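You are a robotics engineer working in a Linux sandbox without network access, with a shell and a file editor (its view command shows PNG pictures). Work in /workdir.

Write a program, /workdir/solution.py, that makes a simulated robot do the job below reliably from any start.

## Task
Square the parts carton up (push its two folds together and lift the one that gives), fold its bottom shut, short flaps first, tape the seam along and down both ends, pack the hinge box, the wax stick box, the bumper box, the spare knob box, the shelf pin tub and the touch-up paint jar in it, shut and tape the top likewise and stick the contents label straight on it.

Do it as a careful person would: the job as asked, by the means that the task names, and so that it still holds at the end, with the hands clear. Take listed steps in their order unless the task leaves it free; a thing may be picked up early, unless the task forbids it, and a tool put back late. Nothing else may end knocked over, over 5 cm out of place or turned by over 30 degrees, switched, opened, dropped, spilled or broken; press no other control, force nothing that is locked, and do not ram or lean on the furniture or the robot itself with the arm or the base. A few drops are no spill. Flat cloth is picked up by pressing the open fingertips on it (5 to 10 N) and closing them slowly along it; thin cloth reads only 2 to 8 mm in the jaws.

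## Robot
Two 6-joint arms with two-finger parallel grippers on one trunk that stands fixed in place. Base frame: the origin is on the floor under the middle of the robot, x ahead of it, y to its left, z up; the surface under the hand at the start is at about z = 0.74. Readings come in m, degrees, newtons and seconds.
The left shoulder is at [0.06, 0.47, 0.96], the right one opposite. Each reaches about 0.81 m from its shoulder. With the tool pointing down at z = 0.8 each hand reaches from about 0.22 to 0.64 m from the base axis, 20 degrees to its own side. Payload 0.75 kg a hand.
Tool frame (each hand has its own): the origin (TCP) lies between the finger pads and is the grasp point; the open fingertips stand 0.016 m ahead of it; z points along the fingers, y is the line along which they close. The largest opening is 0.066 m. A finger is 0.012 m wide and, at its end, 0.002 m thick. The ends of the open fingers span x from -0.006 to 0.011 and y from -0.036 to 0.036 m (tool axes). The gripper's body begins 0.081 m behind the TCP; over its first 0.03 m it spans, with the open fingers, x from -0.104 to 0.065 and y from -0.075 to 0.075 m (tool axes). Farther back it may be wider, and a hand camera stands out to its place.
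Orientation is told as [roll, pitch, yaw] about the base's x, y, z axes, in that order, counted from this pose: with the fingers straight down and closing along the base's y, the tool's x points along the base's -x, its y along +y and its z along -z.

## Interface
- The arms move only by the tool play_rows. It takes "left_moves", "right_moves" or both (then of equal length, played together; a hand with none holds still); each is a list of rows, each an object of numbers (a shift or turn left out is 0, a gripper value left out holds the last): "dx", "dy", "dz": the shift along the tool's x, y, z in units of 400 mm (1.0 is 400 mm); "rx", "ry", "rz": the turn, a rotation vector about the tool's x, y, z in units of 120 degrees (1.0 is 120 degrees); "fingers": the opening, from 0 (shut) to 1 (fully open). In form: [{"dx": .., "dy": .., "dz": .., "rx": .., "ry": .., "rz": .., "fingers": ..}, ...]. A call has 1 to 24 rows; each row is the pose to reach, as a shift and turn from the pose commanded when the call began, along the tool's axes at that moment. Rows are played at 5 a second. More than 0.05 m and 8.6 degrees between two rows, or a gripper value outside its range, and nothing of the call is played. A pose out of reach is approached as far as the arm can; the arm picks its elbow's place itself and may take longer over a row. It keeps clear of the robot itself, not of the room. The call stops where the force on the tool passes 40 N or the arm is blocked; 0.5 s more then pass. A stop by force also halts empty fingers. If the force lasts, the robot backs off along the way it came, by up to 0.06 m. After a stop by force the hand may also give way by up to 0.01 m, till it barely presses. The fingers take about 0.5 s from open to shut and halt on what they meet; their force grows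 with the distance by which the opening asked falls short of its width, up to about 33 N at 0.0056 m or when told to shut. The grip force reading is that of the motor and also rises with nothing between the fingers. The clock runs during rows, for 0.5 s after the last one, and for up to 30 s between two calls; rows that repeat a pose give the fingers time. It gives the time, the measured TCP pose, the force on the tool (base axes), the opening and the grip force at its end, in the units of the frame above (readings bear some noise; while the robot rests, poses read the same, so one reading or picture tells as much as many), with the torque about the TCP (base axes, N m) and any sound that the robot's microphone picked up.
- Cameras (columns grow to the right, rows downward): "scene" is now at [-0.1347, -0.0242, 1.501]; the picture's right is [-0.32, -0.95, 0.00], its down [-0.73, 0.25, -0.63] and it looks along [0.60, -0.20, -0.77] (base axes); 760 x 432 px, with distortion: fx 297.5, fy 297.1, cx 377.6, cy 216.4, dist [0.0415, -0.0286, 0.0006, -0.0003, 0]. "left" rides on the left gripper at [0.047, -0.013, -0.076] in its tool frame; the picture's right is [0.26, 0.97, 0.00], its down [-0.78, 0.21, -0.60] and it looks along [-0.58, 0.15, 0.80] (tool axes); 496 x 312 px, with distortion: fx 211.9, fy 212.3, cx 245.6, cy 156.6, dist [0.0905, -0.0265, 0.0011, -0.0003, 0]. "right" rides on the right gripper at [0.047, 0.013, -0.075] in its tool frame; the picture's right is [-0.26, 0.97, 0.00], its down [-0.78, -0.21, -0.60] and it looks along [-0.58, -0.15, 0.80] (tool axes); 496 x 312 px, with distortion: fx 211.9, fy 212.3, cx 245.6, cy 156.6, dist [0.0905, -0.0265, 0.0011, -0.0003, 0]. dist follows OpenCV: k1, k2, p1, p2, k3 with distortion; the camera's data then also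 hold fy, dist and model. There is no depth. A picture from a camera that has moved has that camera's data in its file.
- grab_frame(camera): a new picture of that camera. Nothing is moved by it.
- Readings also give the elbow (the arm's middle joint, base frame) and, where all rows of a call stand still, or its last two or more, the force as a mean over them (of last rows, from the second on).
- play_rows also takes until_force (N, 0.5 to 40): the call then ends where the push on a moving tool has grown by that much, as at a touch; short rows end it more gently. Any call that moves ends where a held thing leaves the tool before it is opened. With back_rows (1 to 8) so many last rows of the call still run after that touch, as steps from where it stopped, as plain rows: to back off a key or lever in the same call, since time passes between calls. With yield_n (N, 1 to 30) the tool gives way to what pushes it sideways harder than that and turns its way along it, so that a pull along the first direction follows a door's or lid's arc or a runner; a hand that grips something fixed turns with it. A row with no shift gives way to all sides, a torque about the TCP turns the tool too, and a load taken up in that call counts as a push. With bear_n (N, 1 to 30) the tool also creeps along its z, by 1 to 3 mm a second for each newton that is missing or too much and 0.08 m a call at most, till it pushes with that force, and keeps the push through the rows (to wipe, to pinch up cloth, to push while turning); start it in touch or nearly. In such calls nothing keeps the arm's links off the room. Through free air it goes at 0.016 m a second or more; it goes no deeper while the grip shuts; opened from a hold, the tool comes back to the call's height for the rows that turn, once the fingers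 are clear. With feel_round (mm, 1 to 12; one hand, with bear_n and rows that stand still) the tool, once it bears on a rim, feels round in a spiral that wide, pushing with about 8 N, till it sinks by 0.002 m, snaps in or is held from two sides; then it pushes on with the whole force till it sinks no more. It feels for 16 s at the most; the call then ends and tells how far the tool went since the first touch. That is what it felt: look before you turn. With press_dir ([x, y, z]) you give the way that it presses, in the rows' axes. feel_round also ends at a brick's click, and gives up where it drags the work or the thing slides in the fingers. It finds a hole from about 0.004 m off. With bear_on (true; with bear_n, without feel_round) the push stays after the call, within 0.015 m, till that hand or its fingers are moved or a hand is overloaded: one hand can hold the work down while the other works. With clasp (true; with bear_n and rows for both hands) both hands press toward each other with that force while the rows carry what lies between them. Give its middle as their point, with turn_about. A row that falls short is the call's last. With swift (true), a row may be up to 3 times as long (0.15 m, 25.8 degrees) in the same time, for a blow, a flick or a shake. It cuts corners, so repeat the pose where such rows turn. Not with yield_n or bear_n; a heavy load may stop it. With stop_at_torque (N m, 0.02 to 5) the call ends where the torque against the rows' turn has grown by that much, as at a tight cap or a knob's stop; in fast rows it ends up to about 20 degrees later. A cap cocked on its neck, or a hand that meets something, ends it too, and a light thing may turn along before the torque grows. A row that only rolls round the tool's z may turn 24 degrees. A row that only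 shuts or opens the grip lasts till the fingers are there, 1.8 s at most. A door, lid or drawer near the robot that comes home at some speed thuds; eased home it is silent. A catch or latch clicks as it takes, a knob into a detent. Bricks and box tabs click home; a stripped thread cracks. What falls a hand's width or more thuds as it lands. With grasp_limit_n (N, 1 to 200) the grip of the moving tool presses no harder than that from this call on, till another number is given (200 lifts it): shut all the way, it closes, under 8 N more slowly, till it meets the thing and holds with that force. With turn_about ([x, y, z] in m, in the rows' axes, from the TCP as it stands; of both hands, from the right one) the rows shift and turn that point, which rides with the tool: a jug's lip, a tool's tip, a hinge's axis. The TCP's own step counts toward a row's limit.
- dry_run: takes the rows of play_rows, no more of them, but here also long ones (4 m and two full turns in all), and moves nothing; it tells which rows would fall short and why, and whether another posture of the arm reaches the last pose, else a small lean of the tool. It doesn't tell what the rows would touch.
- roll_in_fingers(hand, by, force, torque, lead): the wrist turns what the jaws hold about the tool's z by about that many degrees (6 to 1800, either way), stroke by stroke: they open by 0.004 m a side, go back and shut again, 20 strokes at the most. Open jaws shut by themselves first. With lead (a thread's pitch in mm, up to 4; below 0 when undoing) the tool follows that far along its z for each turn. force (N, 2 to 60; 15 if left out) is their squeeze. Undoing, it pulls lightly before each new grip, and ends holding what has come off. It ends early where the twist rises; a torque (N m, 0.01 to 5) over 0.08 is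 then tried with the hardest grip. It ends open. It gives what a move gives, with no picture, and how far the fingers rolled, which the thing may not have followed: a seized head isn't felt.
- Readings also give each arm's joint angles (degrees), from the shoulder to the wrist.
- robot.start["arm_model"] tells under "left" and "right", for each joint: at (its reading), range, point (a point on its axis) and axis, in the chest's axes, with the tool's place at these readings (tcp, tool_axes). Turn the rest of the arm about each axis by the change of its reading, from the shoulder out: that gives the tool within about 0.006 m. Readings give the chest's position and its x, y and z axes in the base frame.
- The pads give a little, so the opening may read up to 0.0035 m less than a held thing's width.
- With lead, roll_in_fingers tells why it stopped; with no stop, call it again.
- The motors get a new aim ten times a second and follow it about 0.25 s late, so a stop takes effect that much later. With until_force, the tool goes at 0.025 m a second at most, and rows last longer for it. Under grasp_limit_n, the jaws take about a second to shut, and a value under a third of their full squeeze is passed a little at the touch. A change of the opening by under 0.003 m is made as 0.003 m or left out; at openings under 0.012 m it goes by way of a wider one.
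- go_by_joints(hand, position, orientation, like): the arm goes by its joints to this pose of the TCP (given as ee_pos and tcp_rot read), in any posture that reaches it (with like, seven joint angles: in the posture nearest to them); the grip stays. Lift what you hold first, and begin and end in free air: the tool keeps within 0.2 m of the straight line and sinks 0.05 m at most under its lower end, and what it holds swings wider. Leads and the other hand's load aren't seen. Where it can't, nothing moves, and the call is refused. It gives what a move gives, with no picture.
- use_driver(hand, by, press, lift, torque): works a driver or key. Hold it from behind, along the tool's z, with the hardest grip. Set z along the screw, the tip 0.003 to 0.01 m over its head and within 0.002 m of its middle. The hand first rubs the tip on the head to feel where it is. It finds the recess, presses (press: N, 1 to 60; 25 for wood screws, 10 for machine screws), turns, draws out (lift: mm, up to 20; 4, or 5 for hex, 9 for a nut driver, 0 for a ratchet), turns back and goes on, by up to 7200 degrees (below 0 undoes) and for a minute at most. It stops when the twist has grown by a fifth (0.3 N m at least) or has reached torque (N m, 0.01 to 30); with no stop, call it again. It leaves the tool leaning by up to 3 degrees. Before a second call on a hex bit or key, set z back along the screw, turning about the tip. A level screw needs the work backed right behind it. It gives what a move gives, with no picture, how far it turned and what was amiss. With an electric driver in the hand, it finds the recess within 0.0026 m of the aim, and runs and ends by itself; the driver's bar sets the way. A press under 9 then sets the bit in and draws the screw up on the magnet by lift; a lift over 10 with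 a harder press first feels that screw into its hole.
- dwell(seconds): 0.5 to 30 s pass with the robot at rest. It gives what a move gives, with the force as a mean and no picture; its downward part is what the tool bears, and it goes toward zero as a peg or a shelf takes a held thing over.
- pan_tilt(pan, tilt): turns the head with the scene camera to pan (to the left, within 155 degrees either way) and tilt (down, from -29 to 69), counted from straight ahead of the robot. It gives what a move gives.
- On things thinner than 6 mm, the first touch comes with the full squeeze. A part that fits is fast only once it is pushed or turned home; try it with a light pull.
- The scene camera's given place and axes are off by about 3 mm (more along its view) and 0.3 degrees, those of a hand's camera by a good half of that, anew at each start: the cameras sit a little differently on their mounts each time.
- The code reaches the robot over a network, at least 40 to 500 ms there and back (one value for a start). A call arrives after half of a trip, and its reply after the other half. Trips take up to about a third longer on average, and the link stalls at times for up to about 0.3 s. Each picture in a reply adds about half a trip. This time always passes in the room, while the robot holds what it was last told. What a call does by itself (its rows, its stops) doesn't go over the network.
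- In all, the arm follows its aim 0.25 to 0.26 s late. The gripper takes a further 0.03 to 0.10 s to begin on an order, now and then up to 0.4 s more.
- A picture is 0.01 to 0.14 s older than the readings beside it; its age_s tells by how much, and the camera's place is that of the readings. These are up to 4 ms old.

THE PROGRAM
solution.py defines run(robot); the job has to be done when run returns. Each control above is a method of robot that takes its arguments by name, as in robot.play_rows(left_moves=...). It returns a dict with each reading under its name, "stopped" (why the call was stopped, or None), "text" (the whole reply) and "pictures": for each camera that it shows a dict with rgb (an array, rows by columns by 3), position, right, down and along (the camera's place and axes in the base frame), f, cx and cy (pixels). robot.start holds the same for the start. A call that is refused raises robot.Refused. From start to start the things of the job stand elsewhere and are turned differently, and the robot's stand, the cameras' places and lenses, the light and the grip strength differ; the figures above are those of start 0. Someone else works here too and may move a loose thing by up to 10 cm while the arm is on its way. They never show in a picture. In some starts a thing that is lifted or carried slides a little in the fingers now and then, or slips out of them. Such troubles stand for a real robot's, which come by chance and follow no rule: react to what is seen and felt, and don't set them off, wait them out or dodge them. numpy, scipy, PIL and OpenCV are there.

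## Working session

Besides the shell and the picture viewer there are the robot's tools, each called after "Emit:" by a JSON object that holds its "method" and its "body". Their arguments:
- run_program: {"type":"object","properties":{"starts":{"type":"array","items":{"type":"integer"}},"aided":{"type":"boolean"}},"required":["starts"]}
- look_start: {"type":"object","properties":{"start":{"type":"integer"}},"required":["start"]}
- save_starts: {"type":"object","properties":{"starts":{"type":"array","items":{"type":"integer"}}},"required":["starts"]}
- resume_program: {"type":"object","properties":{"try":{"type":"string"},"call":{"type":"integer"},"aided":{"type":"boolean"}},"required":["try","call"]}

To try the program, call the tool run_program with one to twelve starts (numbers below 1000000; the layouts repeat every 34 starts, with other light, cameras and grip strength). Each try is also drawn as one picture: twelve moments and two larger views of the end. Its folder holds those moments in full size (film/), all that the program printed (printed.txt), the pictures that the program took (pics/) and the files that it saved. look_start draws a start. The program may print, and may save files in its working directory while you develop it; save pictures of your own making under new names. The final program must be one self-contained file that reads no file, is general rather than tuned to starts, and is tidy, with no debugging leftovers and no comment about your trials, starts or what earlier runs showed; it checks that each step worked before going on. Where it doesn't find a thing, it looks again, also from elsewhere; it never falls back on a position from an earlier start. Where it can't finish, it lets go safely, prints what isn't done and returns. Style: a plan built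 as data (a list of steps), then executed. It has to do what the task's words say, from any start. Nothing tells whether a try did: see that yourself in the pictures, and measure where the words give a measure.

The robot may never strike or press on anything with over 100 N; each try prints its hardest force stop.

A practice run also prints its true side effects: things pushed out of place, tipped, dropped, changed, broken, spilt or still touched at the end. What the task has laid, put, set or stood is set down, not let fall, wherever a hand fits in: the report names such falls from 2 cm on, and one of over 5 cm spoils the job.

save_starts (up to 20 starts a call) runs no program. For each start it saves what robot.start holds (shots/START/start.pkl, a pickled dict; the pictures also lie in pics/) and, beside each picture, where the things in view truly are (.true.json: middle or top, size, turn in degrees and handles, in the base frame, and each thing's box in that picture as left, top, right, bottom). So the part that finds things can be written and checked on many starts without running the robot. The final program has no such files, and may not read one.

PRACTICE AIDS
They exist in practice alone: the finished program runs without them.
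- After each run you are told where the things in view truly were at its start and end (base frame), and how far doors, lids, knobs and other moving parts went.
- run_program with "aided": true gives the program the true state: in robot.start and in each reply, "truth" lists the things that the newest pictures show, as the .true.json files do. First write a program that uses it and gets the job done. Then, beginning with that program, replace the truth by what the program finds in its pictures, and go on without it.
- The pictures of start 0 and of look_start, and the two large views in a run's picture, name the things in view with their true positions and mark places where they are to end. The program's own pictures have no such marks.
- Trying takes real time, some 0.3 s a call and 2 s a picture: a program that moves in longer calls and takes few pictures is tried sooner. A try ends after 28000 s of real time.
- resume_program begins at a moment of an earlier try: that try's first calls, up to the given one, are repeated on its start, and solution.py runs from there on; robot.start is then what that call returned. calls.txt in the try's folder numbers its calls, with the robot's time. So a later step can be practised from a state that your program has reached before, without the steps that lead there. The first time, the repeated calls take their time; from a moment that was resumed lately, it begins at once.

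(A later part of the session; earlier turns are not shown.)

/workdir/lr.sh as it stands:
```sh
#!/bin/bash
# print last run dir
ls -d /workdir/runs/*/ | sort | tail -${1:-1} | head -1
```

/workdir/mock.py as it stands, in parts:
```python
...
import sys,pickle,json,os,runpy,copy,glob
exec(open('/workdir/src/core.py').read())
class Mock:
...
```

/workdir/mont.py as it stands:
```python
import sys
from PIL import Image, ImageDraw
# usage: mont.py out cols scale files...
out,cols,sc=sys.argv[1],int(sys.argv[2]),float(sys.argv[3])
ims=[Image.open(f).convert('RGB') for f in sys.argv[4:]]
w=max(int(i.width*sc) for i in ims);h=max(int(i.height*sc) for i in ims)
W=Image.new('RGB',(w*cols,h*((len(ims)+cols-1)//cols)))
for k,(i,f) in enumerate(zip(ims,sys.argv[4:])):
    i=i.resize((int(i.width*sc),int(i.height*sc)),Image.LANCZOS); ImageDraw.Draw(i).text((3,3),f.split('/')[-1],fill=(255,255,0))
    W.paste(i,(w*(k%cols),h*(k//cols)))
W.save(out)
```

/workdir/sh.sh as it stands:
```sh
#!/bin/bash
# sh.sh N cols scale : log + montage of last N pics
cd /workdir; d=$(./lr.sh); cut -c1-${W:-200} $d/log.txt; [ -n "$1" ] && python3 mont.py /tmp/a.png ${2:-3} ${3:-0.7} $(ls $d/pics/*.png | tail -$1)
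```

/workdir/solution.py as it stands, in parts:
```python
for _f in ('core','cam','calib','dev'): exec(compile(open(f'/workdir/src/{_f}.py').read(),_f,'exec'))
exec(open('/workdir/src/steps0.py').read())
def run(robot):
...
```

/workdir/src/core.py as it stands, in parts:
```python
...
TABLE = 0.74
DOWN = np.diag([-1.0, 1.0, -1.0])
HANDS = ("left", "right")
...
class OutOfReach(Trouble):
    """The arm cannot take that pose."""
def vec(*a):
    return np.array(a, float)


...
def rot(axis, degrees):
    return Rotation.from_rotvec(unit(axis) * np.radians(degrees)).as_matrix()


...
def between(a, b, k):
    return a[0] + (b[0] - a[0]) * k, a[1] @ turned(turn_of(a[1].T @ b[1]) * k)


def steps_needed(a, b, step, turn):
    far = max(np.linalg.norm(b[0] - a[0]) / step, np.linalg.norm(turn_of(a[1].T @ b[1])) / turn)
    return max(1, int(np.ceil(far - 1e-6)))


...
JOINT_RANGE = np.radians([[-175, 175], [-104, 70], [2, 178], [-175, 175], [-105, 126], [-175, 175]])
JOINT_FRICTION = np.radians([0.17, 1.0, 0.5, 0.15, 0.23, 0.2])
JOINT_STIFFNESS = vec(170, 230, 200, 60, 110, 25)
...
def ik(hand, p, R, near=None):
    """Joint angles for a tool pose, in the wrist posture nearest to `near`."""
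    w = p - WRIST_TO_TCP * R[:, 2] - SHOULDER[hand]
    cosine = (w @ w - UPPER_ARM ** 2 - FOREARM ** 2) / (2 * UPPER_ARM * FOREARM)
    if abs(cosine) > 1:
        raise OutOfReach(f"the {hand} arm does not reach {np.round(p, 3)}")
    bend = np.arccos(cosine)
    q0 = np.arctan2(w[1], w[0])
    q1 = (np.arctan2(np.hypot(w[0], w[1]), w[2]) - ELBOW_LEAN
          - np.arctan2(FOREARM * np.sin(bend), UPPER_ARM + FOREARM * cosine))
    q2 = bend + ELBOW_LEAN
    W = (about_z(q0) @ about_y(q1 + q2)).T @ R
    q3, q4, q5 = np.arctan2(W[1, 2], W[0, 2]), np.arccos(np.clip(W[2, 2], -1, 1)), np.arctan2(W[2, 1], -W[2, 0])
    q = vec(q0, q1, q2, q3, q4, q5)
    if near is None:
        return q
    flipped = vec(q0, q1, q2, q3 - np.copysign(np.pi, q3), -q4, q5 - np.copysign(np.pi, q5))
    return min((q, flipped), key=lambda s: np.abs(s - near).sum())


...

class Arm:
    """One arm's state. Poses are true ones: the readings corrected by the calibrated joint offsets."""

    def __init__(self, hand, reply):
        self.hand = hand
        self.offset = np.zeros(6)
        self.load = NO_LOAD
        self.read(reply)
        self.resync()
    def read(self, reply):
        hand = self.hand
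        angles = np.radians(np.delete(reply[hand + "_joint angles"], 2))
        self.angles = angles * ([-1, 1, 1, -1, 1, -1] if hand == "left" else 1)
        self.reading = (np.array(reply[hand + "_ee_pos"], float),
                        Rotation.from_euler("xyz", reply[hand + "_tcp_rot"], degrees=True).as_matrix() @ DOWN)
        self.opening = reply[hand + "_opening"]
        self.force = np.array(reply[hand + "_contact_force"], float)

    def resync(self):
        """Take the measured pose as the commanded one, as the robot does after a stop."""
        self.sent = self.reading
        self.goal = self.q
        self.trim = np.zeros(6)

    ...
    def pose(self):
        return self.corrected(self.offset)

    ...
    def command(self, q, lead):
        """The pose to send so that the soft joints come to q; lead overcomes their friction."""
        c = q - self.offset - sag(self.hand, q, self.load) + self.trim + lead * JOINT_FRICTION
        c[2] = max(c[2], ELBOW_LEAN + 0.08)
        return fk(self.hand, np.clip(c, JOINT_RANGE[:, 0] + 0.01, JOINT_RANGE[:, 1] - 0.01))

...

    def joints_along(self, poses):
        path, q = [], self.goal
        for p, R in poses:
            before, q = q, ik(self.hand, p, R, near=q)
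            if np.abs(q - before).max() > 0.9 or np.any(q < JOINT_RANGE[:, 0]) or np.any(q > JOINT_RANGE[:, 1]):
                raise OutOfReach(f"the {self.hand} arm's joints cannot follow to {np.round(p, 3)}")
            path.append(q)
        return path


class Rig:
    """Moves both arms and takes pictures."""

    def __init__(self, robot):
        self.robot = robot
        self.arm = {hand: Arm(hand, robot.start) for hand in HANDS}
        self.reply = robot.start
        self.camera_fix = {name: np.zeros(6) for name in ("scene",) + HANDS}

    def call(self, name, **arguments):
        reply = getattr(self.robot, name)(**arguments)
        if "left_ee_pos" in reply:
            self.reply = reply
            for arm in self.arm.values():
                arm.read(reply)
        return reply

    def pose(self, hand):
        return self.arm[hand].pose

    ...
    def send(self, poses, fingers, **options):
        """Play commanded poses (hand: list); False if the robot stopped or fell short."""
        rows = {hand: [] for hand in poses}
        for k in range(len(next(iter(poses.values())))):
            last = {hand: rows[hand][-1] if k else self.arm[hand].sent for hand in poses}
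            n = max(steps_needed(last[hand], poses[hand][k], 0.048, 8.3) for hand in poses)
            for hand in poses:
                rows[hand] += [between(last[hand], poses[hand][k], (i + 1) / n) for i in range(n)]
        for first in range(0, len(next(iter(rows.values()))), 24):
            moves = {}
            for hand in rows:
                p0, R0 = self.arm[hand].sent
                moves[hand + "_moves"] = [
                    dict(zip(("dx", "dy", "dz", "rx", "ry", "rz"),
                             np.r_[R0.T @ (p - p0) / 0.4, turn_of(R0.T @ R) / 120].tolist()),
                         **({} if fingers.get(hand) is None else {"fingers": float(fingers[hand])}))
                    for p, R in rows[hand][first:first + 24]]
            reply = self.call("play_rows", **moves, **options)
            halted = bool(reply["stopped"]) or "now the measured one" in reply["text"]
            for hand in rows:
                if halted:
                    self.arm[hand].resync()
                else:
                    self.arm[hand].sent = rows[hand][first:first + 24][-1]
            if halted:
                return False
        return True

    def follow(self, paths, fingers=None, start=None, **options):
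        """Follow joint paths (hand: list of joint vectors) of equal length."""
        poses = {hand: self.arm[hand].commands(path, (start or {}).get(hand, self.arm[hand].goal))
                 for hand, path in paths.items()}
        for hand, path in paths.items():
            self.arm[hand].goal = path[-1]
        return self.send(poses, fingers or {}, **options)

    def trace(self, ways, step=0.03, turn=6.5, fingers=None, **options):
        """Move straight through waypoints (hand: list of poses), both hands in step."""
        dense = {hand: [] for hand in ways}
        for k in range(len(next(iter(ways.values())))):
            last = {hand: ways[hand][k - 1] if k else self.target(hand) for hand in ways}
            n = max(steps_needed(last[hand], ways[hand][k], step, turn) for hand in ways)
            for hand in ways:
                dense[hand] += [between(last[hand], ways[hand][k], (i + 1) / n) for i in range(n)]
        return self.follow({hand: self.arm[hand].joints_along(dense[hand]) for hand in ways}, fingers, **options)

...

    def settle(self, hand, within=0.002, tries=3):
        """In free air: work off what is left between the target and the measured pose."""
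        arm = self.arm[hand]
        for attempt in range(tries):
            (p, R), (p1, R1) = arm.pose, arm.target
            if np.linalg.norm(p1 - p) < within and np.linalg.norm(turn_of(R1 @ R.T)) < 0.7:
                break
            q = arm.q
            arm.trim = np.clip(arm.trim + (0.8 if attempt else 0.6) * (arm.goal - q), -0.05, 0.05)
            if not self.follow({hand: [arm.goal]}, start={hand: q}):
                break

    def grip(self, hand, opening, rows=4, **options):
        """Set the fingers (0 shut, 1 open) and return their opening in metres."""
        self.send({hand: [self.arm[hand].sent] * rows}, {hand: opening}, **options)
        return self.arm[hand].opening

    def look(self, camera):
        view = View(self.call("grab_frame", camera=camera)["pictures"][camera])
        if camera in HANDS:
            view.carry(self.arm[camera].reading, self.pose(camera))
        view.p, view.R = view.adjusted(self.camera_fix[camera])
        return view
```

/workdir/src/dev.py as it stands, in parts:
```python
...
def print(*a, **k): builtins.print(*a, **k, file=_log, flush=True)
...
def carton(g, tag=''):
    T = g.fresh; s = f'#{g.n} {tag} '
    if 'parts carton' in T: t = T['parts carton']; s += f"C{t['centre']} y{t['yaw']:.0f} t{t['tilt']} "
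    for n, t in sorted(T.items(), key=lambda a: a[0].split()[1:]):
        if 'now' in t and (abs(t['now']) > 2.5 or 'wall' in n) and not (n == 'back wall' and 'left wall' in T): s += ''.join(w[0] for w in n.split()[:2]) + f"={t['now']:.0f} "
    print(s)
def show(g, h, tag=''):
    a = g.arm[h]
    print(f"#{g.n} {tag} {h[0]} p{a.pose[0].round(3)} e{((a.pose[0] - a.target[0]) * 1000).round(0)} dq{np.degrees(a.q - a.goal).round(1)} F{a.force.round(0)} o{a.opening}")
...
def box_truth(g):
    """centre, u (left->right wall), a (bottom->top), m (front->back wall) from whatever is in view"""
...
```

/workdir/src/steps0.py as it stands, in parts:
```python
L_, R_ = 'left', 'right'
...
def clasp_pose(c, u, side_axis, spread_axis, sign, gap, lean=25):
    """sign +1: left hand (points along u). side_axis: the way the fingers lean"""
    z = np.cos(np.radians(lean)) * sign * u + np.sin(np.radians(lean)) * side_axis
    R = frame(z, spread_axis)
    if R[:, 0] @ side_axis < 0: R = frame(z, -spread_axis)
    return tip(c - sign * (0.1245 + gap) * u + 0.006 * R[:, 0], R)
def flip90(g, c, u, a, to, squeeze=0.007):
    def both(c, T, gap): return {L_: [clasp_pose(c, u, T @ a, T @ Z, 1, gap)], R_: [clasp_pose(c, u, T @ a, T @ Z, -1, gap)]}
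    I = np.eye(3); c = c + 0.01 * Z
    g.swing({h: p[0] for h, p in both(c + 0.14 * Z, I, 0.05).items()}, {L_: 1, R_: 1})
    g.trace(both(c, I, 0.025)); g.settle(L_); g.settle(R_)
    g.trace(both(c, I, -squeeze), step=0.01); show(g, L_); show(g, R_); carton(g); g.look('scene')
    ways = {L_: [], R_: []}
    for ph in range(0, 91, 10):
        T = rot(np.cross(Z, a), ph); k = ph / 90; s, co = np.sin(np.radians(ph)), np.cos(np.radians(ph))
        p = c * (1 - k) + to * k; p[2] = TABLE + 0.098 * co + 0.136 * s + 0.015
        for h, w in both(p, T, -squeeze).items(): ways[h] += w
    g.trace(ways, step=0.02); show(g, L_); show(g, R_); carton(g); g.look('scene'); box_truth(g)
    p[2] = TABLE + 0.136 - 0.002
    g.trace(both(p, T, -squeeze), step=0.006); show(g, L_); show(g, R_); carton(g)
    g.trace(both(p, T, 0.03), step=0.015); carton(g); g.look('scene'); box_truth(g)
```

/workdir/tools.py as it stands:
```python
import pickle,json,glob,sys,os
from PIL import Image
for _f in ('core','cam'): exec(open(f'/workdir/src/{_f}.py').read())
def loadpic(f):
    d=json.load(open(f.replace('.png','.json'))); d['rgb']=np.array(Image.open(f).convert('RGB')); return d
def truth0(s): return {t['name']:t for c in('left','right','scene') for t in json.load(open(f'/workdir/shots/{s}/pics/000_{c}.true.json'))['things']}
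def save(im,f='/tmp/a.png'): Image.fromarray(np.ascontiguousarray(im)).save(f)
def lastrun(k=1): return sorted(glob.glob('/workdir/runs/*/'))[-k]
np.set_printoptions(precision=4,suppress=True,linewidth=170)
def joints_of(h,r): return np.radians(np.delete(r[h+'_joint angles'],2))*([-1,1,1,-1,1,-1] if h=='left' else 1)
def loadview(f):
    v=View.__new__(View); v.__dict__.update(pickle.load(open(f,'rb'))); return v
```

View /tmp/a.png

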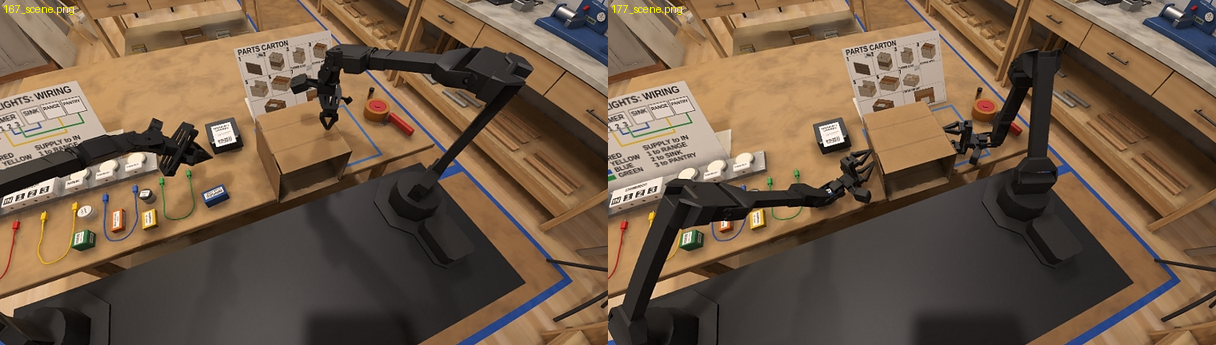

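```bash
cd /workdir && cat > /tmp/t.py <<'E'
exec(open('tools.py').read())
def tip(p, R): return p - 0.016 * R[:, 2], R
exec(open('src/steps0.py').read())
u,a=-Y,X
for lean in (10,25,35,45):
  for h,sg in (('left',1),('right',-1)):
    print(h,lean)
    for br in (0,1):
        q=None; out=[]
        for ph in range(0,91,5):
            T=rot(Y,ph); k=ph/90; s,co=np.sin(np.radians(ph)),np.cos(np.radians(ph))
            p=vec(.39,-.234,0)*(1-k)+vec(.37,-.19,0)*k; p[2]=TABLE+.098*co+.136*s+.015
            P=clasp_pose(p,u,T@a,T@Z,sg,-.007,lean)
            if q is None:
                q=ik(h,*P)
                if br: q=ik(h,*P,near=q*[1,1,1,1,-1,1]-[0,0,0,np.copysign(np.pi,q[3]),0,np.copysign(np.pi,q[5])])
            else:
                n=ik(h,*P,near=q); q=n
            if ph%15==0: out.append(np.degrees(q[3:]).round().astype(int))
        print('  ',br,*out)
E
python3 /tmp/t.py
```

```text
left 10
   0 [-144   55 -113] [-141   51 -130] [-137   48 -149] [-131   46 -168] [-127   47  174] [-123   49  158] [-121   52  143]
   1 [ 36 -55  67] [ 39 -51  50] [ 43 -48  31] [ 49 -46  12] [ 53 -47  -6] [ 57 -49 -22] [ 59 -52 -37]
right 10
   0 [ 83  92 103] [ 83  90 123] [ 82  88 142] [ 81  87 161] [ 80  86 177] [  78   85 -169] [  77   85 -156]
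   1 [-97 -92 -77] [-97 -90 -57] [-98 -88 -38] [-99 -87 -19] [-100  -86   -3] [-102  -85   11] [-103  -85   24]
left 25
   0 [-171   53  -95] [-168   43 -112] [-159   33 -133] [-142   27 -162] [-121   26  165] [-106   31  139] [-98  38 121]
   1 [  9 -53  85] [ 12 -43  68] [ 21 -33  47] [ 38 -27  18] [ 59 -26 -15] [ 74 -31 -41] [ 82 -38 -59]
right 25
   0 [97 90 94] [ 96  82 116] [ 92  76 140] [ 86  72 163] [  80   71 -176] [  74   71 -159] [  71   73 -145]
   1 [-83 -90 -86] [-84 -82 -64] [-88 -76 -40] [-94 -72 -17] [-100  -71    4] [-106  -71   21] [-109  -73   35]
left 35
   0 [171  53 -84] [170  39 -96] [ 176   25 -112] [-159   13 -148] [-100   13  143] [-77  23 110] [-74  34  97]
   1 [ -9 -53  96] [-10 -39  84] [ -4 -25  68] [ 21 -13  32] [ 80 -13 -37] [103 -23 -70] [106 -34 -83]
right 35
   0 [109  91  87] [108  79 111] [101  67 138] [ 90  61 166] [  79   60 -170] [  70   62 -151] [  64   66 -136]
   1 [-71 -91 -93] [-72 -79 -69] [-79 -67 -42] [-90 -61 -14] [-101  -60   10] [-110  -62   29] [-116  -66   44]
left 45
   0 [152  54 -73] [147  39 -78] [138  22 -78] [107   7 -56] [-20  11  62] [-38  24  71] [-48  37  71]
   1 [-28 -54 107] [-33 -39 102] [-42 -22 102] [-73  -7 124] [-20  11  62] [-38  24  71] [-48  37  71]
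right 45
   0 [123  96  81] [123  76 105] [113  58 136] [ 94  48 170] [  75   48 -160] [  62   53 -139] [  55   60 -124]
   1 [-57 -96 -99] [-57 -76 -75] [-67 -58 -44] [-86 -48 -10] [-105  -48   20] [-118  -53   41] [-125  -60   56]
```

```bash
cd /workdir && python3 - <<'E'
s=open('src/core.py').read()
s=s.replace('''    flipped = vec(q0, q1, q2, q3 - np.copysign(np.pi, q3), -q4, q5 - np.copysign(np.pi, q5))
    return min((q, flipped), key=lambda s: np.abs(s - near).sum())
''','''    return min((q, other_wrist(q)), key=lambda s: np.abs(s - near).sum())


def other_wrist(q):
    """The second wrist posture that gives the same tool pose."""
    return vec(*q[:3], q[3] - np.copysign(np.pi, q[3]), -q[4], q[5] - np.copysign(np.pi, q[5]))


def densify(poses, step=0.03, turn=6.5):
    out = [poses[0]]
    for a, b in zip(poses, poses[1:]):
        n = steps_needed(a, b, step, turn)
        out += [between(a, b, (i + 1) / n) for i in range(n)]
    return out


def joints_along(hand, poses, q):
    path = []
    for p, R in poses:
        before, q = q, ik(hand, p, R, near=q)
        if np.abs(q - before).max() > 0.9 or np.any(q < JOINT_RANGE[:, 0]) or np.any(q > JOINT_RANGE[:, 1]):
            raise OutOfReach(f"the {hand} arm's joints cannot follow to {np.round(p, 3)}")
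        path.append(q)
    return path


def postures_for(hand, poses):
    """The joint paths that follow all the poses, as (margin, path), best first."""
    poses, found = densify(poses), []
    first = ik(hand, *poses[0])
    for q in (first, other_wrist(first)):
        try:
            path = joints_along(hand, poses, q)
            found.append((min(map(joint_margin, path)), path))
        except OutOfReach:
            pass
    if not found:
        raise OutOfReach(f"the {hand} arm cannot follow the way from {np.round(poses[0][0], 3)}")
    return sorted(found, key=lambda f: -f[0])
''')
i=s.index("    def joints_along(self, poses):"); j=s.index("class Rig:")
s=s[:i].rstrip()+"\n\n\n"+s[j:]
s=s.replace("self.follow({hand: self.arm[hand].joints_along(dense[hand]) for hand in ways}, fingers, **options)","self.follow({hand: joints_along(hand, dense[hand], self.arm[hand].goal) for hand in ways}, fingers, **options)")
s=s.replace('''    def settle(self''','''    def by_joints(self, hand, q):
        """Go straight by the joints, also through a straight wrist."""
        arm = self.arm[hand]
        p, R = arm.command(q, np.zeros(6))
        like = np.insert(np.degrees(q - arm.offset) * JOINT_SIGN[hand], 2, 0.0)
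        reply = self.call("go_by_joints", hand=hand, position=p.tolist(), like=like.tolist(),
                          orientation=Rotation.from_matrix(R @ DOWN.T).as_euler("xyz", degrees=True).tolist())
        arm.sent, arm.goal = (p, R), q
        if halted(reply):
            arm.resync()
        return not halted(reply)

    def settle(self''')
s=s.replace('''            halted = bool(reply["stopped"]) or "now the measured one" in reply["text"]
            for hand in rows:
                if halted:''','''            for hand in rows:
                if halted(reply):''').replace("            if halted:\n","            if halted(reply):\n")
s=s.replace('''class Arm:''','''def halted(reply):
    return bool(reply["stopped"]) or "now the measured one" in reply["text"]


class Arm:''')
s=s.replace('''self.angles = angles * ([-1, 1, 1, -1, 1, -1] if hand == "left" else 1)''','self.angles = angles * JOINT_SIGN[hand]')
s=s.replace('''JOINT_FRICTION =''','''JOINT_SIGN = {"left": vec(-1, 1, 1, -1, 1, -1), "right": np.ones(6)}
JOINT_FRICTION =''')
open('src/core.py','w').write(s)
s=open('src/steps0.py').read()
i=s.index("def flip90")
s=s[:i]+'''def prepare(g, h, poses, fingers=None):
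    found = postures_for(h, poses); now = g.arm[h].goal
    m, path = max(found, key=lambda f: min(f[0], 12) - np.abs(f[1][0] - now).sum())
    print('  prepare', h, [round(f[0]) for f in found], np.degrees(path[0]).round())
    if fingers is not None: g.grip(h, fingers, 2)
    t = g.reply['time_s']; g.by_joints(h, path[0]); show(g, h, f"dt={g.reply['time_s'] - t:.1f}")
def flip90(g, c, u, a, to, squeeze=0.007):
    def both(c, T, gap): return {L_: [clasp_pose(c, u, T @ a, T @ Z, 1, gap)], R_: [clasp_pose(c, u, T @ a, T @ Z, -1, gap)]}
    I = np.eye(3); c = c + 0.01 * Z
    ways = {L_: [], R_: []}
    for ph in range(0, 91, 10):
        T = rot(np.cross(Z, a), ph); k = ph / 90; s, co = np.sin(np.radians(ph)), np.cos(np.radians(ph))
        p = c * (1 - k) + to * k; p[2] = TABLE + 0.098 * co + 0.136 * s + 0.015
        for h, w in both(p, T, -squeeze).items(): ways[h] += w
    for h in HANDS: prepare(g, h, both(c + 0.16 * Z, I, 0.05)[h] + both(c, I, 0.025)[h] + ways[h], 1)
    g.trace(both(c, I, 0.025)); g.settle(L_); g.settle(R_)
    g.trace(both(c, I, -squeeze), step=0.01); show(g, L_); show(g, R_); carton(g); g.look('scene')
    g.trace(ways, step=0.02); show(g, L_); show(g, R_); carton(g); g.look('scene'); box_truth(g)
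    p[2] = TABLE + 0.136 - 0.002
    g.trace(both(p, T, -squeeze), step=0.006); show(g, L_); show(g, R_); carton(g)
    g.trace(both(p, T, 0.03), step=0.015); carton(g); g.look('scene'); box_truth(g)
'''
open('src/steps0.py','w').write(s)
E
```

```text
(no output)
```

Emit:
{"method": "resume_program", "body": {"try": "025_start0", "call": 131, "aided": true}}

```text
start 0: the program ran to its end; ended at 258 s after 18 calls; force stops 0; side effects: none; picture: runs/027_start0/film.png
truly, at the start (base frame, m): hinge box middle [0.308, 0.049, 0.76], turned 97.0 degrees; parts carton inside top [0.425, -0.26, 0.828], turned -90.0 degrees; wax stick box middle [0.345, -0.045, 0.751], turned -89.0 degrees; bumper box middle [0.424, 0.112, 0.75], turned 159.0 degrees; spare knob box middle [0.42, -0.045, 0.76], turned -89.0 degrees; shelf pin tub middle [0.502, 0.003, 0.757], turned 146.0 degrees; touch-up paint jar middle [0.414, 0.019, 0.761], turned -159.0 degrees; contents label middle [0.59, 0.005, 0.815], turned -90.0 degrees; parts carton front bottom flap middle [0.376, -0.26, 0.742], turned to 0.0 degrees (shut 90.0, open 0.0); parts carton left bottom flap middle [0.38, -0.225, 0.749], turned to 0.0 degrees (shut 90.0, open 0.0); parts carton back bottom flap middle [0.376, -0.43, 0.752], turned to 0.0 degrees (shut 90.0, open 0.0); parts carton left wall middle [0.47, -0.225, 0.749], turned to 2.0 degrees (shut 90.0, open 0.0); parts carton back wall middle [0.47, -0.43, 0.752], turned to 178.0 degrees (shut 90.0, open 0.0); parts carton left top flap middle [0.56, -0.225, 0.749], turned to 0.0 degrees (shut 90.0, open 0.0); parts carton front top flap middle [0.564, -0.26, 0.742], turned to 0.0 degrees (shut 90.0, open 0.0); parts carton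 back top flap middle [0.564, -0.43, 0.752], turned to 0.0 degrees (shut 90.0, open 0.0)
truly, at the end (base frame, m): parts carton middle [0.34, -0.128, 0.742], turned -89.0 degrees; hinge box middle [0.361, 0.094, 0.76], turned 98.0 degrees; wax stick box middle [0.393, 0.407, 0.751], turned 1.0 degrees; bumper box middle [0.358, 0.311, 0.75], turned -179.0 degrees; spare knob box middle [0.355, 0.499, 0.76], turned 0.0 degrees; shelf pin tub middle [0.456, 0.499, 0.757], turned -165.0 degrees; touch-up paint jar middle [0.446, 0.31, 0.761], turned -106.0 degrees; contents label middle [0.59, 0.005, 0.815], turned -90.0 degrees; parts carton left wall middle [0.339, -0.043, 0.821], turned to 64.7 degrees (shut 90.0, open 0.0); parts carton left top flap middle [0.429, -0.042, 0.821], turned to 0.0 degrees (shut 90.0, open 0.0); parts carton right wall middle [0.343, -0.286, 0.82], turned to 64.7 degrees (shut 90.0, open 0.0); parts carton right top flap middle [0.433, -0.284, 0.82], turned to 0.7 degrees (shut 90.0, open 0.0); parts carton left bottom flap middle [0.249, -0.044, 0.822], turned to -0.8 degrees (shut 90.0, open 0.0); parts carton right bottom flap middle [0.253, -0.288, 0.82], turned to 0.0 degrees (shut 90.0, open 0.0); parts carton back wall middle [0.341, -0.201, 0.899], turned to 115.3 degrees (shut 90.0, open 0.0); parts carton back top flap middle [0.435, -0.199, 0.899], turned to 0.1 degrees (shut 90.0, open 0.0)
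truly, parts that move: parts carton front bottom flap turns from 90 (shut) to 0 (open) degrees: 0 at the start, 0 to 0 on the way, 0 at the end; parts carton left bottom flap turns from 90 (shut) to 0 (open) degrees: 0 at the start, -0.9 to 0 on the way, -0.8 at the end; parts carton back bottom flap turns from 90 (shut) to 0 (open) degrees: 0 at the start, 0 to 1.7 on the way, 1.6 at the end; parts carton left wall turns from 90 (shut) to 0 (open) degrees: 2 at the start, 2 to 89.7 on the way, 64.7 at the end; parts carton back wall turns from 90 (shut) to 0 (open) degrees: 178 at the start, 90.3 to 178 on the way, 115.3 at the end; parts carton left top flap turns from 90 (shut) to 0 (open) degrees: 0 at the start, 0 to 0 on the way, 0 at the end; parts carton front top flap turns from 90 (shut) to 0 (open) degrees: 0 at the start, 0 to 0 on the way, 0 at the end; parts carton back top flap turns from 90 (shut) to 0 (open) degrees: 0 at the start, 0 to 0.1 on the way, 0.1 at the end
```

```bash
cd /workdir && W=170 ./sh.sh 4 2 0.8
```

```text
   box c[ 0.393 -0.234  0.828] u[ 0.01 -1.    0.  ] a[1.   0.01 0.  ] th83 n9 res1.8
  prepare left [17] [-54.  27. 105.  15. -43.  79.]
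#134 dt=2.2 l p[ 0.389 -0.044  0.996] e[-0. -2. -2.] dq[-0.3  0.2 -0.3 -0.5  0.7 -0.4] F[ 1. -2.  4.] o0.0655
  prepare right [12] [-29.  11. 134. -94. -93. -55.]
#136 dt=4.0 r p[ 0.395 -0.425  0.995] e[ 1.  1. -3.] dq[ 0.3  0.4 -0.2 -0.1  0.4 -0. ] F[ 4. -1.  5.] o0.0659
#143  l p[ 0.395 -0.097  0.844] e[5. 2. 6.] dq[ 0.5 -0.5  0.1  0.1 -0.2 -0. ] F[-1.  5.  0.] o0.0651
#143  r p[ 0.394 -0.374  0.838] e[ 1. -5.  0.] dq[-0.8 -0.   0.1  0.  -0.1  0. ] F[-1. -6. -3.] o0.0659
#143  C[0.396, -0.234, 0.742] y-90 t0 rw=90 lw=90 
#145  l p[ 0.37  -0.055  0.898] e[2. 1. 5.] dq[ 0.2 -0.5  0.1 -0.1 -0.2  0. ] F[ 4. -2.  1.] o0.0655
#145  r p[ 0.371 -0.325  0.892] e[-0. -0. -1.] dq[-0.   0.  -0.  -0.2  0.1  0.2] F[-2. -2. -1.] o0.0659
#145  C[0.34, -0.128, 0.746] y-89 t2 rw=65 lw=65 
   box c[ 0.341 -0.161  0.826] u[ 0.02 -1.    0.03] a[1.   0.02 0.  ] th65 n9 res3.3
#147  l p[ 0.369 -0.055  0.882] e[1. 1. 7.] dq[ 0.2 -0.7  0.1  0.3 -0.3 -0.5] F[-4.  6.  2.] o0.0655
#147  r p[ 0.371 -0.325  0.873] e[-1. -1. -2.] dq[-0.   0.   0.2 -0.1  0.4 -0. ] F[ 3. -0. -2.] o0.0659
#147  C[0.34, -0.128, 0.745] y-89 t1 rw=63 lw=63 
#148  C[0.34, -0.128, 0.742] y-89 t0 lw=65 rw=65 
   box c[ 0.341 -0.165  0.821] u[ 0.02 -1.   -0.  ] a[1.   0.02 0.  ] th65 n9 res2.8
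KEEP call 149 time 257.7 []
```

View /tmp/a.png

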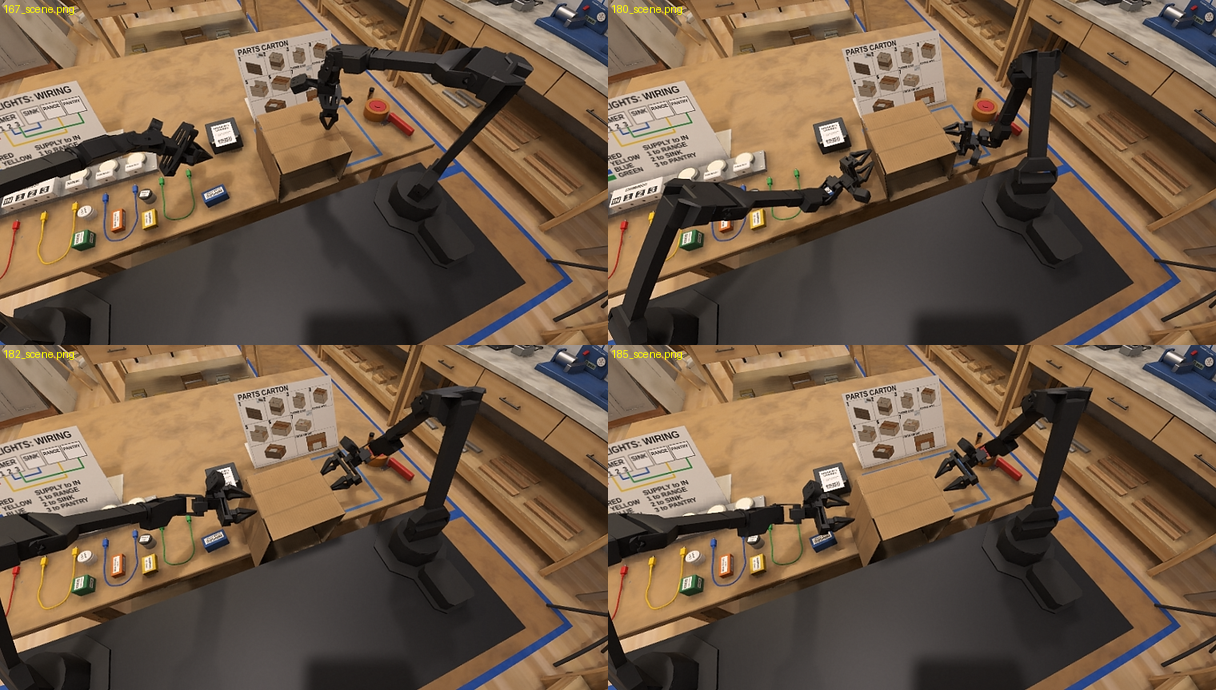

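```bash
cd /workdir && python3 - <<'E'
s=open('src/steps0.py').read()
s=s.replace("squeeze=0.007","squeeze=0.013")
s=s.replace("    g.trace(ways, step=0.02); show(g, L_); show(g, R_); carton(g); g.look('scene'); box_truth(g)\n","""    for k in range(0, 10, 2):
        g.trace({h: w[k:k + 2] for h, w in ways.items()}, step=0.012, turn=4); show(g, L_); show(g, R_); box_truth(g)
    g.look('scene')
""")
open('src/steps0.py','w').write(s)
E
```

```text
(no output)
```

Emit:
{"method": "resume_program", "body": {"try": "025_start0", "call": 131, "aided": true}}

```text
start 0: the program ran to its end; ended at 263 s after 22 calls; force stops 0; side effects: none; picture: runs/028_start0/film.png
truly, at the start (base frame, m): hinge box middle [0.308, 0.049, 0.76], turned 97.0 degrees; parts carton inside top [0.425, -0.26, 0.828], turned -90.0 degrees; wax stick box middle [0.345, -0.045, 0.751], turned -89.0 degrees; bumper box middle [0.424, 0.112, 0.75], turned 159.0 degrees; spare knob box middle [0.42, -0.045, 0.76], turned -89.0 degrees; shelf pin tub middle [0.502, 0.003, 0.757], turned 146.0 degrees; touch-up paint jar middle [0.414, 0.019, 0.761], turned -159.0 degrees; contents label middle [0.59, 0.005, 0.815], turned -90.0 degrees; parts carton front bottom flap middle [0.376, -0.26, 0.742], turned to 0.0 degrees (shut 90.0, open 0.0); parts carton left bottom flap middle [0.38, -0.225, 0.749], turned to 0.0 degrees (shut 90.0, open 0.0); parts carton back bottom flap middle [0.376, -0.43, 0.752], turned to 0.0 degrees (shut 90.0, open 0.0); parts carton left wall middle [0.47, -0.225, 0.749], turned to 2.0 degrees (shut 90.0, open 0.0); parts carton back wall middle [0.47, -0.43, 0.752], turned to 178.0 degrees (shut 90.0, open 0.0); parts carton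 left top flap middle [0.56, -0.225, 0.749], turned to 0.0 degrees (shut 90.0, open 0.0); parts carton front top flap middle [0.564, -0.26, 0.742], turned to 0.0 degrees (shut 90.0, open 0.0); parts carton back top flap middle [0.564, -0.43, 0.752], turned to 0.0 degrees (shut 90.0, open 0.0)
truly, at the end (base frame, m): parts carton middle [0.341, -0.13, 0.742], turned -89.0 degrees; hinge box middle [0.361, 0.094, 0.76], turned 98.0 degrees; wax stick box middle [0.393, 0.407, 0.751], turned 1.0 degrees; bumper box middle [0.358, 0.311, 0.75], turned -179.0 degrees; spare knob box middle [0.355, 0.499, 0.76], turned 0.0 degrees; shelf pin tub middle [0.456, 0.499, 0.757], turned -165.0 degrees; touch-up paint jar middle [0.446, 0.31, 0.761], turned -106.0 degrees; contents label middle [0.59, 0.005, 0.815], turned -90.0 degrees; parts carton left wall middle [0.339, -0.045, 0.821], turned to 64.7 degrees (shut 90.0, open 0.0); parts carton left top flap middle [0.429, -0.043, 0.821], turned to 0.0 degrees (shut 90.0, open 0.0); parts carton right wall middle [0.343, -0.288, 0.82], turned to 64.7 degrees (shut 90.0, open 0.0); parts carton right top flap middle [0.433, -0.287, 0.82], turned to -0.0 degrees (shut 90.0, open 0.0); parts carton left bottom flap middle [0.249, -0.045, 0.822], turned to -0.8 degrees (shut 90.0, open 0.0); parts carton right bottom flap middle [0.253, -0.289, 0.82], turned to 0.0 degrees (shut 90.0, open 0.0); parts carton back wall middle [0.341, -0.203, 0.899], turned to 115.3 degrees (shut 90.0, open 0.0); parts carton back top flap middle [0.435, -0.201, 0.899], turned to 0.0 degrees (shut 90.0, open 0.0)
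truly, parts that move: parts carton front bottom flap turns from 90 (shut) to 0 (open) degrees: 0 at the start, 0 to 0 on the way, 0 at the end; parts carton left bottom flap turns from 90 (shut) to 0 (open) degrees: 0 at the start, -0.9 to 0 on the way, -0.8 at the end; parts carton back bottom flap turns from 90 (shut) to 0 (open) degrees: 0 at the start, 0 to 1.7 on the way, 1.5 at the end; parts carton left wall turns from 90 (shut) to 0 (open) degrees: 2 at the start, 2 to 90 on the way, 64.7 at the end; parts carton back wall turns from 90 (shut) to 0 (open) degrees: 178 at the start, 90 to 178 on the way, 115.3 at the end; parts carton left top flap turns from 90 (shut) to 0 (open) degrees: 0 at the start, 0 to 0 on the way, 0 at the end; parts carton front top flap turns from 90 (shut) to 0 (open) degrees: 0 at the start, 0 to 0 on the way, 0 at the end; parts carton back top flap turns from 90 (shut) to 0 (open) degrees: 0 at the start, 0 to 0 on the way, 0 at the end
```

```bash
cd /workdir && W=170 ./sh.sh 2 2 0.8
```

```text
   box c[ 0.393 -0.234  0.828] u[ 0.01 -1.    0.  ] a[1.   0.01 0.  ] th83 n9 res1.8
  prepare left [16] [-54.  27. 105.  15. -43.  79.]
#134 dt=2.1 l p[ 0.388 -0.045  0.997] e[-1. -2. -1.] dq[-0.3  0.1 -0.3 -0.4  0.7 -0.6] F[ 1. -2.  4.] o0.0655
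  prepare right [12] [-29.  11. 134. -94. -93. -55.]
#136 dt=4.0 r p[ 0.394 -0.426  0.995] e[ 0.  0. -3.] dq[ 0.1  0.2  0.  -0.2  0.6  0.2] F[5. 1. 3.] o0.0659
#143  l p[ 0.401 -0.099  0.844] e[11.  7.  6.] dq[ 1.  -0.8  0.5 -0.5 -0.   0.3] F[-5. 15.  3.] o0.0651
#143  r p[ 0.4   -0.375  0.838] e[  7. -12.   0.] dq[-1.8 -0.1 -0.2  0.8  0.2  0.3] F[ -1. -13.   2.] o0.0659
#143  C[0.402, -0.236, 0.742] y-90 t0 rw=90 lw=90 
#145  l p[ 0.398 -0.091  0.866] e[10. 10. -9.] dq[ 1.1  0.4  0.6 -0.6  0.1  0.6] F[ 1.  9. -3.] o0.0655
#145  r p[ 0.396 -0.366  0.874] e[ 6. -9. -1.] dq[-1.3  0.3 -0.2  0.8  0.1  0.1] F[  1. -10.  -3.] o0.0659
   box c[ 0.396 -0.228  0.857] u[ 0.   -1.    0.06] a[ 0.98 -0.01 -0.17] th86 n9 res2.2
#146  l p[ 0.392 -0.081  0.897] e[  9.  10. -12.] dq[ 1.1  0.5  0.8 -0.8  0.   1.1] F[ 2.  6. -5.] o0.0659
#146  r p[ 0.39  -0.356  0.907] e[ 4. -8. -1.] dq[-1.3  0.1  0.2  0.7  0.3 -1. ] F[ -2. -11.  -1.] o0.0659
   box c[ 0.384 -0.218  0.888] u[ 0.01 -1.    0.07] a[ 0.87 -0.02 -0.49] th86 n8 res2.2
#147  l p[ 0.381 -0.079  0.923] e[ 3.  2. -0.] dq[ 0.5 -0.1 -0.   1.5  0.  -1.3] F[-3.  7. -2.] o0.0655
#147  r p[ 0.382 -0.34   0.924] e[ 1. -2.  1.] dq[-0.3 -0.1 -0.2 -0.2  0.   0.4] F[-1. -2. -2.] o0.0659
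   box c[ 0.358 -0.207  0.892] u[ 0.29 -0.93  0.22] a[ 0.91  0.2  -0.35] th66 n8 res2.9
#148  l p[ 0.374 -0.071  0.921] e[ 1. -0.  4.] dq[ 0.1 -0.3 -0.1  0.6 -0.1 -0.6] F[-3.  4. -1.] o0.0655
#148  r p[ 0.376 -0.329  0.916] e[ 0. -1. -1.] dq[-0.1  0.3 -0.   0.1 -0.1 -0.2] F[-3. -0. -1.] o0.0659
   box c[ 0.36  -0.192  0.885] u[ 0.27 -0.95  0.17] a[ 0.91  0.2  -0.35] th63 n8 res3.2
#149  l p[ 0.369 -0.06   0.896] e[1. 1. 4.] dq[ 0.3 -0.4  0.   0.7 -0.3 -0.5] F[-3.  4.  1.] o0.0655
#149  r p[ 0.371 -0.319  0.891] e[-0. -0. -2.] dq[-0.1  0.3 -0.  -0.1 -0.1 -0.2] F[-0. -2. -2.] o0.0659
   box c[ 0.357 -0.181  0.871] u[ 0.2  -0.98  0.09] a[ 0.93  0.16 -0.34] th59 n8 res3.8
#151  l p[ 0.369 -0.059  0.878] e[1. 2. 2.] dq[ 0.2 -0.5  0.4  0.2 -0.1  0.1] F[-2.  6.  0.] o0.0655
#151  r p[ 0.371 -0.319  0.874] e[-0. -1. -1.] dq[-0.1 -0.   0.2  0.1  0.4  0.1] F[-3. -1. -1.] o0.0659
#151  C[0.337, -0.143, 0.766] y-86 t9 rw=59 lw=59 
#152  C[0.341, -0.13, 0.742] y-89 t0 lw=65 rw=65 
   box c[ 0.341 -0.166  0.821] u[ 0.01 -1.   -0.  ] a[1.   0.01 0.  ] th65 n9 res2.9
KEEP call 153 time 263.2 []
```

View /tmp/a.png

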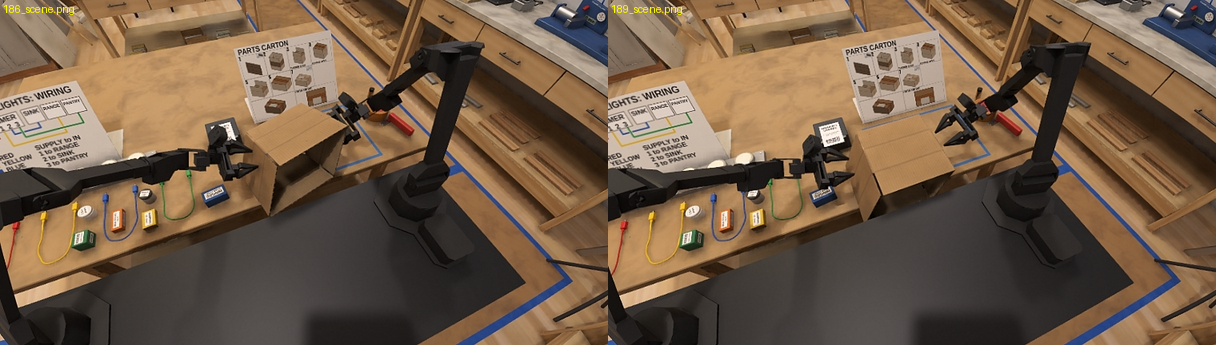

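```bash
cd /workdir && sed -i 's/0.098 \* co + 0.136 \* s + 0.015/0.098 * co + 0.136 * s + 0.05/' src/steps0.py && python3 - <<'E'
s=open('/workdir/src/steps0.py').read()
s=s.replace("""    for k in range(0, 10, 2):
        g.trace({h: w[k:k + 2] for h, w in ways.items()}, step=0.012, turn=4); show(g, L_); show(g, R_); box_truth(g)""","""    for k in range(0, 10, 1):
        g.trace({h: w[k:k + 1] for h, w in ways.items()}, step=0.012, turn=4); show(g, L_); show(g, R_); box_truth(g)""")
open('/workdir/src/steps0.py','w').write(s)
E
```

```text
(no output)
```

Emit:
{"method": "resume_program", "body": {"try": "025_start0", "call": 131, "aided": true}}

```text
start 0: the program ran to its end; ended at 270 s after 27 calls; force stops 0; side effects: spares carton front bottom is still touched; spares carton right bottom is still touched; picture: runs/029_start0/film.png
truly, at the start (base frame, m): hinge box middle [0.308, 0.049, 0.76], turned 97.0 degrees; parts carton inside top [0.425, -0.26, 0.828], turned -90.0 degrees; wax stick box middle [0.345, -0.045, 0.751], turned -89.0 degrees; bumper box middle [0.424, 0.112, 0.75], turned 159.0 degrees; spare knob box middle [0.42, -0.045, 0.76], turned -89.0 degrees; shelf pin tub middle [0.502, 0.003, 0.757], turned 146.0 degrees; touch-up paint jar middle [0.414, 0.019, 0.761], turned -159.0 degrees; contents label middle [0.59, 0.005, 0.815], turned -90.0 degrees; parts carton front bottom flap middle [0.376, -0.26, 0.742], turned to 0.0 degrees (shut 90.0, open 0.0); parts carton left bottom flap middle [0.38, -0.225, 0.749], turned to 0.0 degrees (shut 90.0, open 0.0); parts carton back bottom flap middle [0.376, -0.43, 0.752], turned to 0.0 degrees (shut 90.0, open 0.0); parts carton left wall middle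 [0.47, -0.225, 0.749], turned to 2.0 degrees (shut 90.0, open 0.0); parts carton back wall middle [0.47, -0.43, 0.752], turned to 178.0 degrees (shut 90.0, open 0.0); parts carton left top flap middle [0.56, -0.225, 0.749], turned to 0.0 degrees (shut 90.0, open 0.0); parts carton front top flap middle [0.564, -0.26, 0.742], turned to 0.0 degrees (shut 90.0, open 0.0); parts carton back top flap middle [0.564, -0.43, 0.752], turned to 0.0 degrees (shut 90.0, open 0.0)
truly, at the end (base frame, m): parts carton middle [0.324, -0.12, 0.788], turned -73.0 degrees; hinge box middle [0.361, 0.094, 0.76], turned 98.0 degrees; wax stick box middle [0.393, 0.407, 0.751], turned 1.0 degrees; bumper box middle [0.358, 0.311, 0.75], turned -179.0 degrees; spare knob box middle [0.355, 0.499, 0.76], turned 0.0 degrees; shelf pin tub middle [0.456, 0.499, 0.757], turned -165.0 degrees; touch-up paint jar middle [0.446, 0.31, 0.761], turned -106.0 degrees; contents label middle [0.59, 0.005, 0.815], turned -90.0 degrees; parts carton left top flap middle [0.405, -0.031, 0.844], turned to -0.9 degrees (shut 90.0, open 0.0); parts carton left wall middle [0.322, -0.061, 0.864], turned to 51.1 degrees (shut 90.0, open 0.0); parts carton right bottom flap middle [0.31, -0.319, 0.847], turned to 0.3 degrees (shut 90.0, open 0.0); parts carton right wall middle [0.393, -0.29, 0.826], turned to 51.1 degrees (shut 90.0, open 0.0); parts carton back bottom flap middle [0.305, -0.261, 0.923], turned to 1.4 degrees (shut 90.0, open 0.0); parts carton back wall middle [0.391, -0.23, 0.902], turned to 128.9 degrees (shut 90.0, open 0.0); parts carton left bottom flap middle [0.24, -0.089, 0.886], turned to -0.8 degrees (shut 90.0, open 0.0); parts carton front top flap middle [0.41, -0.09, 0.767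], turned to 2.4 degrees (shut 90.0, open 0.0)
truly, parts that move: parts carton front bottom flap turns from 90 (shut) to 0 (open) degrees: 0 at the start, 0 to 0 on the way, 0 at the end; parts carton left bottom flap turns from 90 (shut) to 0 (open) degrees: 0 at the start, -0.9 to 0 on the way, -0.8 at the end; parts carton back bottom flap turns from 90 (shut) to 0 (open) degrees: 0 at the start, 0 to 1.7 on the way, 1.4 at the end; parts carton left wall turns from 90 (shut) to 0 (open) degrees: 2 at the start, 2 to 90.1 on the way, 51.1 at the end; parts carton back wall turns from 90 (shut) to 0 (open) degrees: 178 at the start, 90 to 178 on the way, 128.9 at the end; parts carton left top flap turns from 90 (shut) to 0 (open) degrees: 0 at the start, -0.9 to 0 on the way, -0.9 at the end; parts carton front top flap turns from 90 (shut) to 0 (open) degrees: 0 at the start, 0 to 3.8 on the way, 2.4 at the end; parts carton back top flap turns from 90 (shut) to 0 (open) degrees: 0 at the start, 0 to 0 on the way, 0 at the end
```

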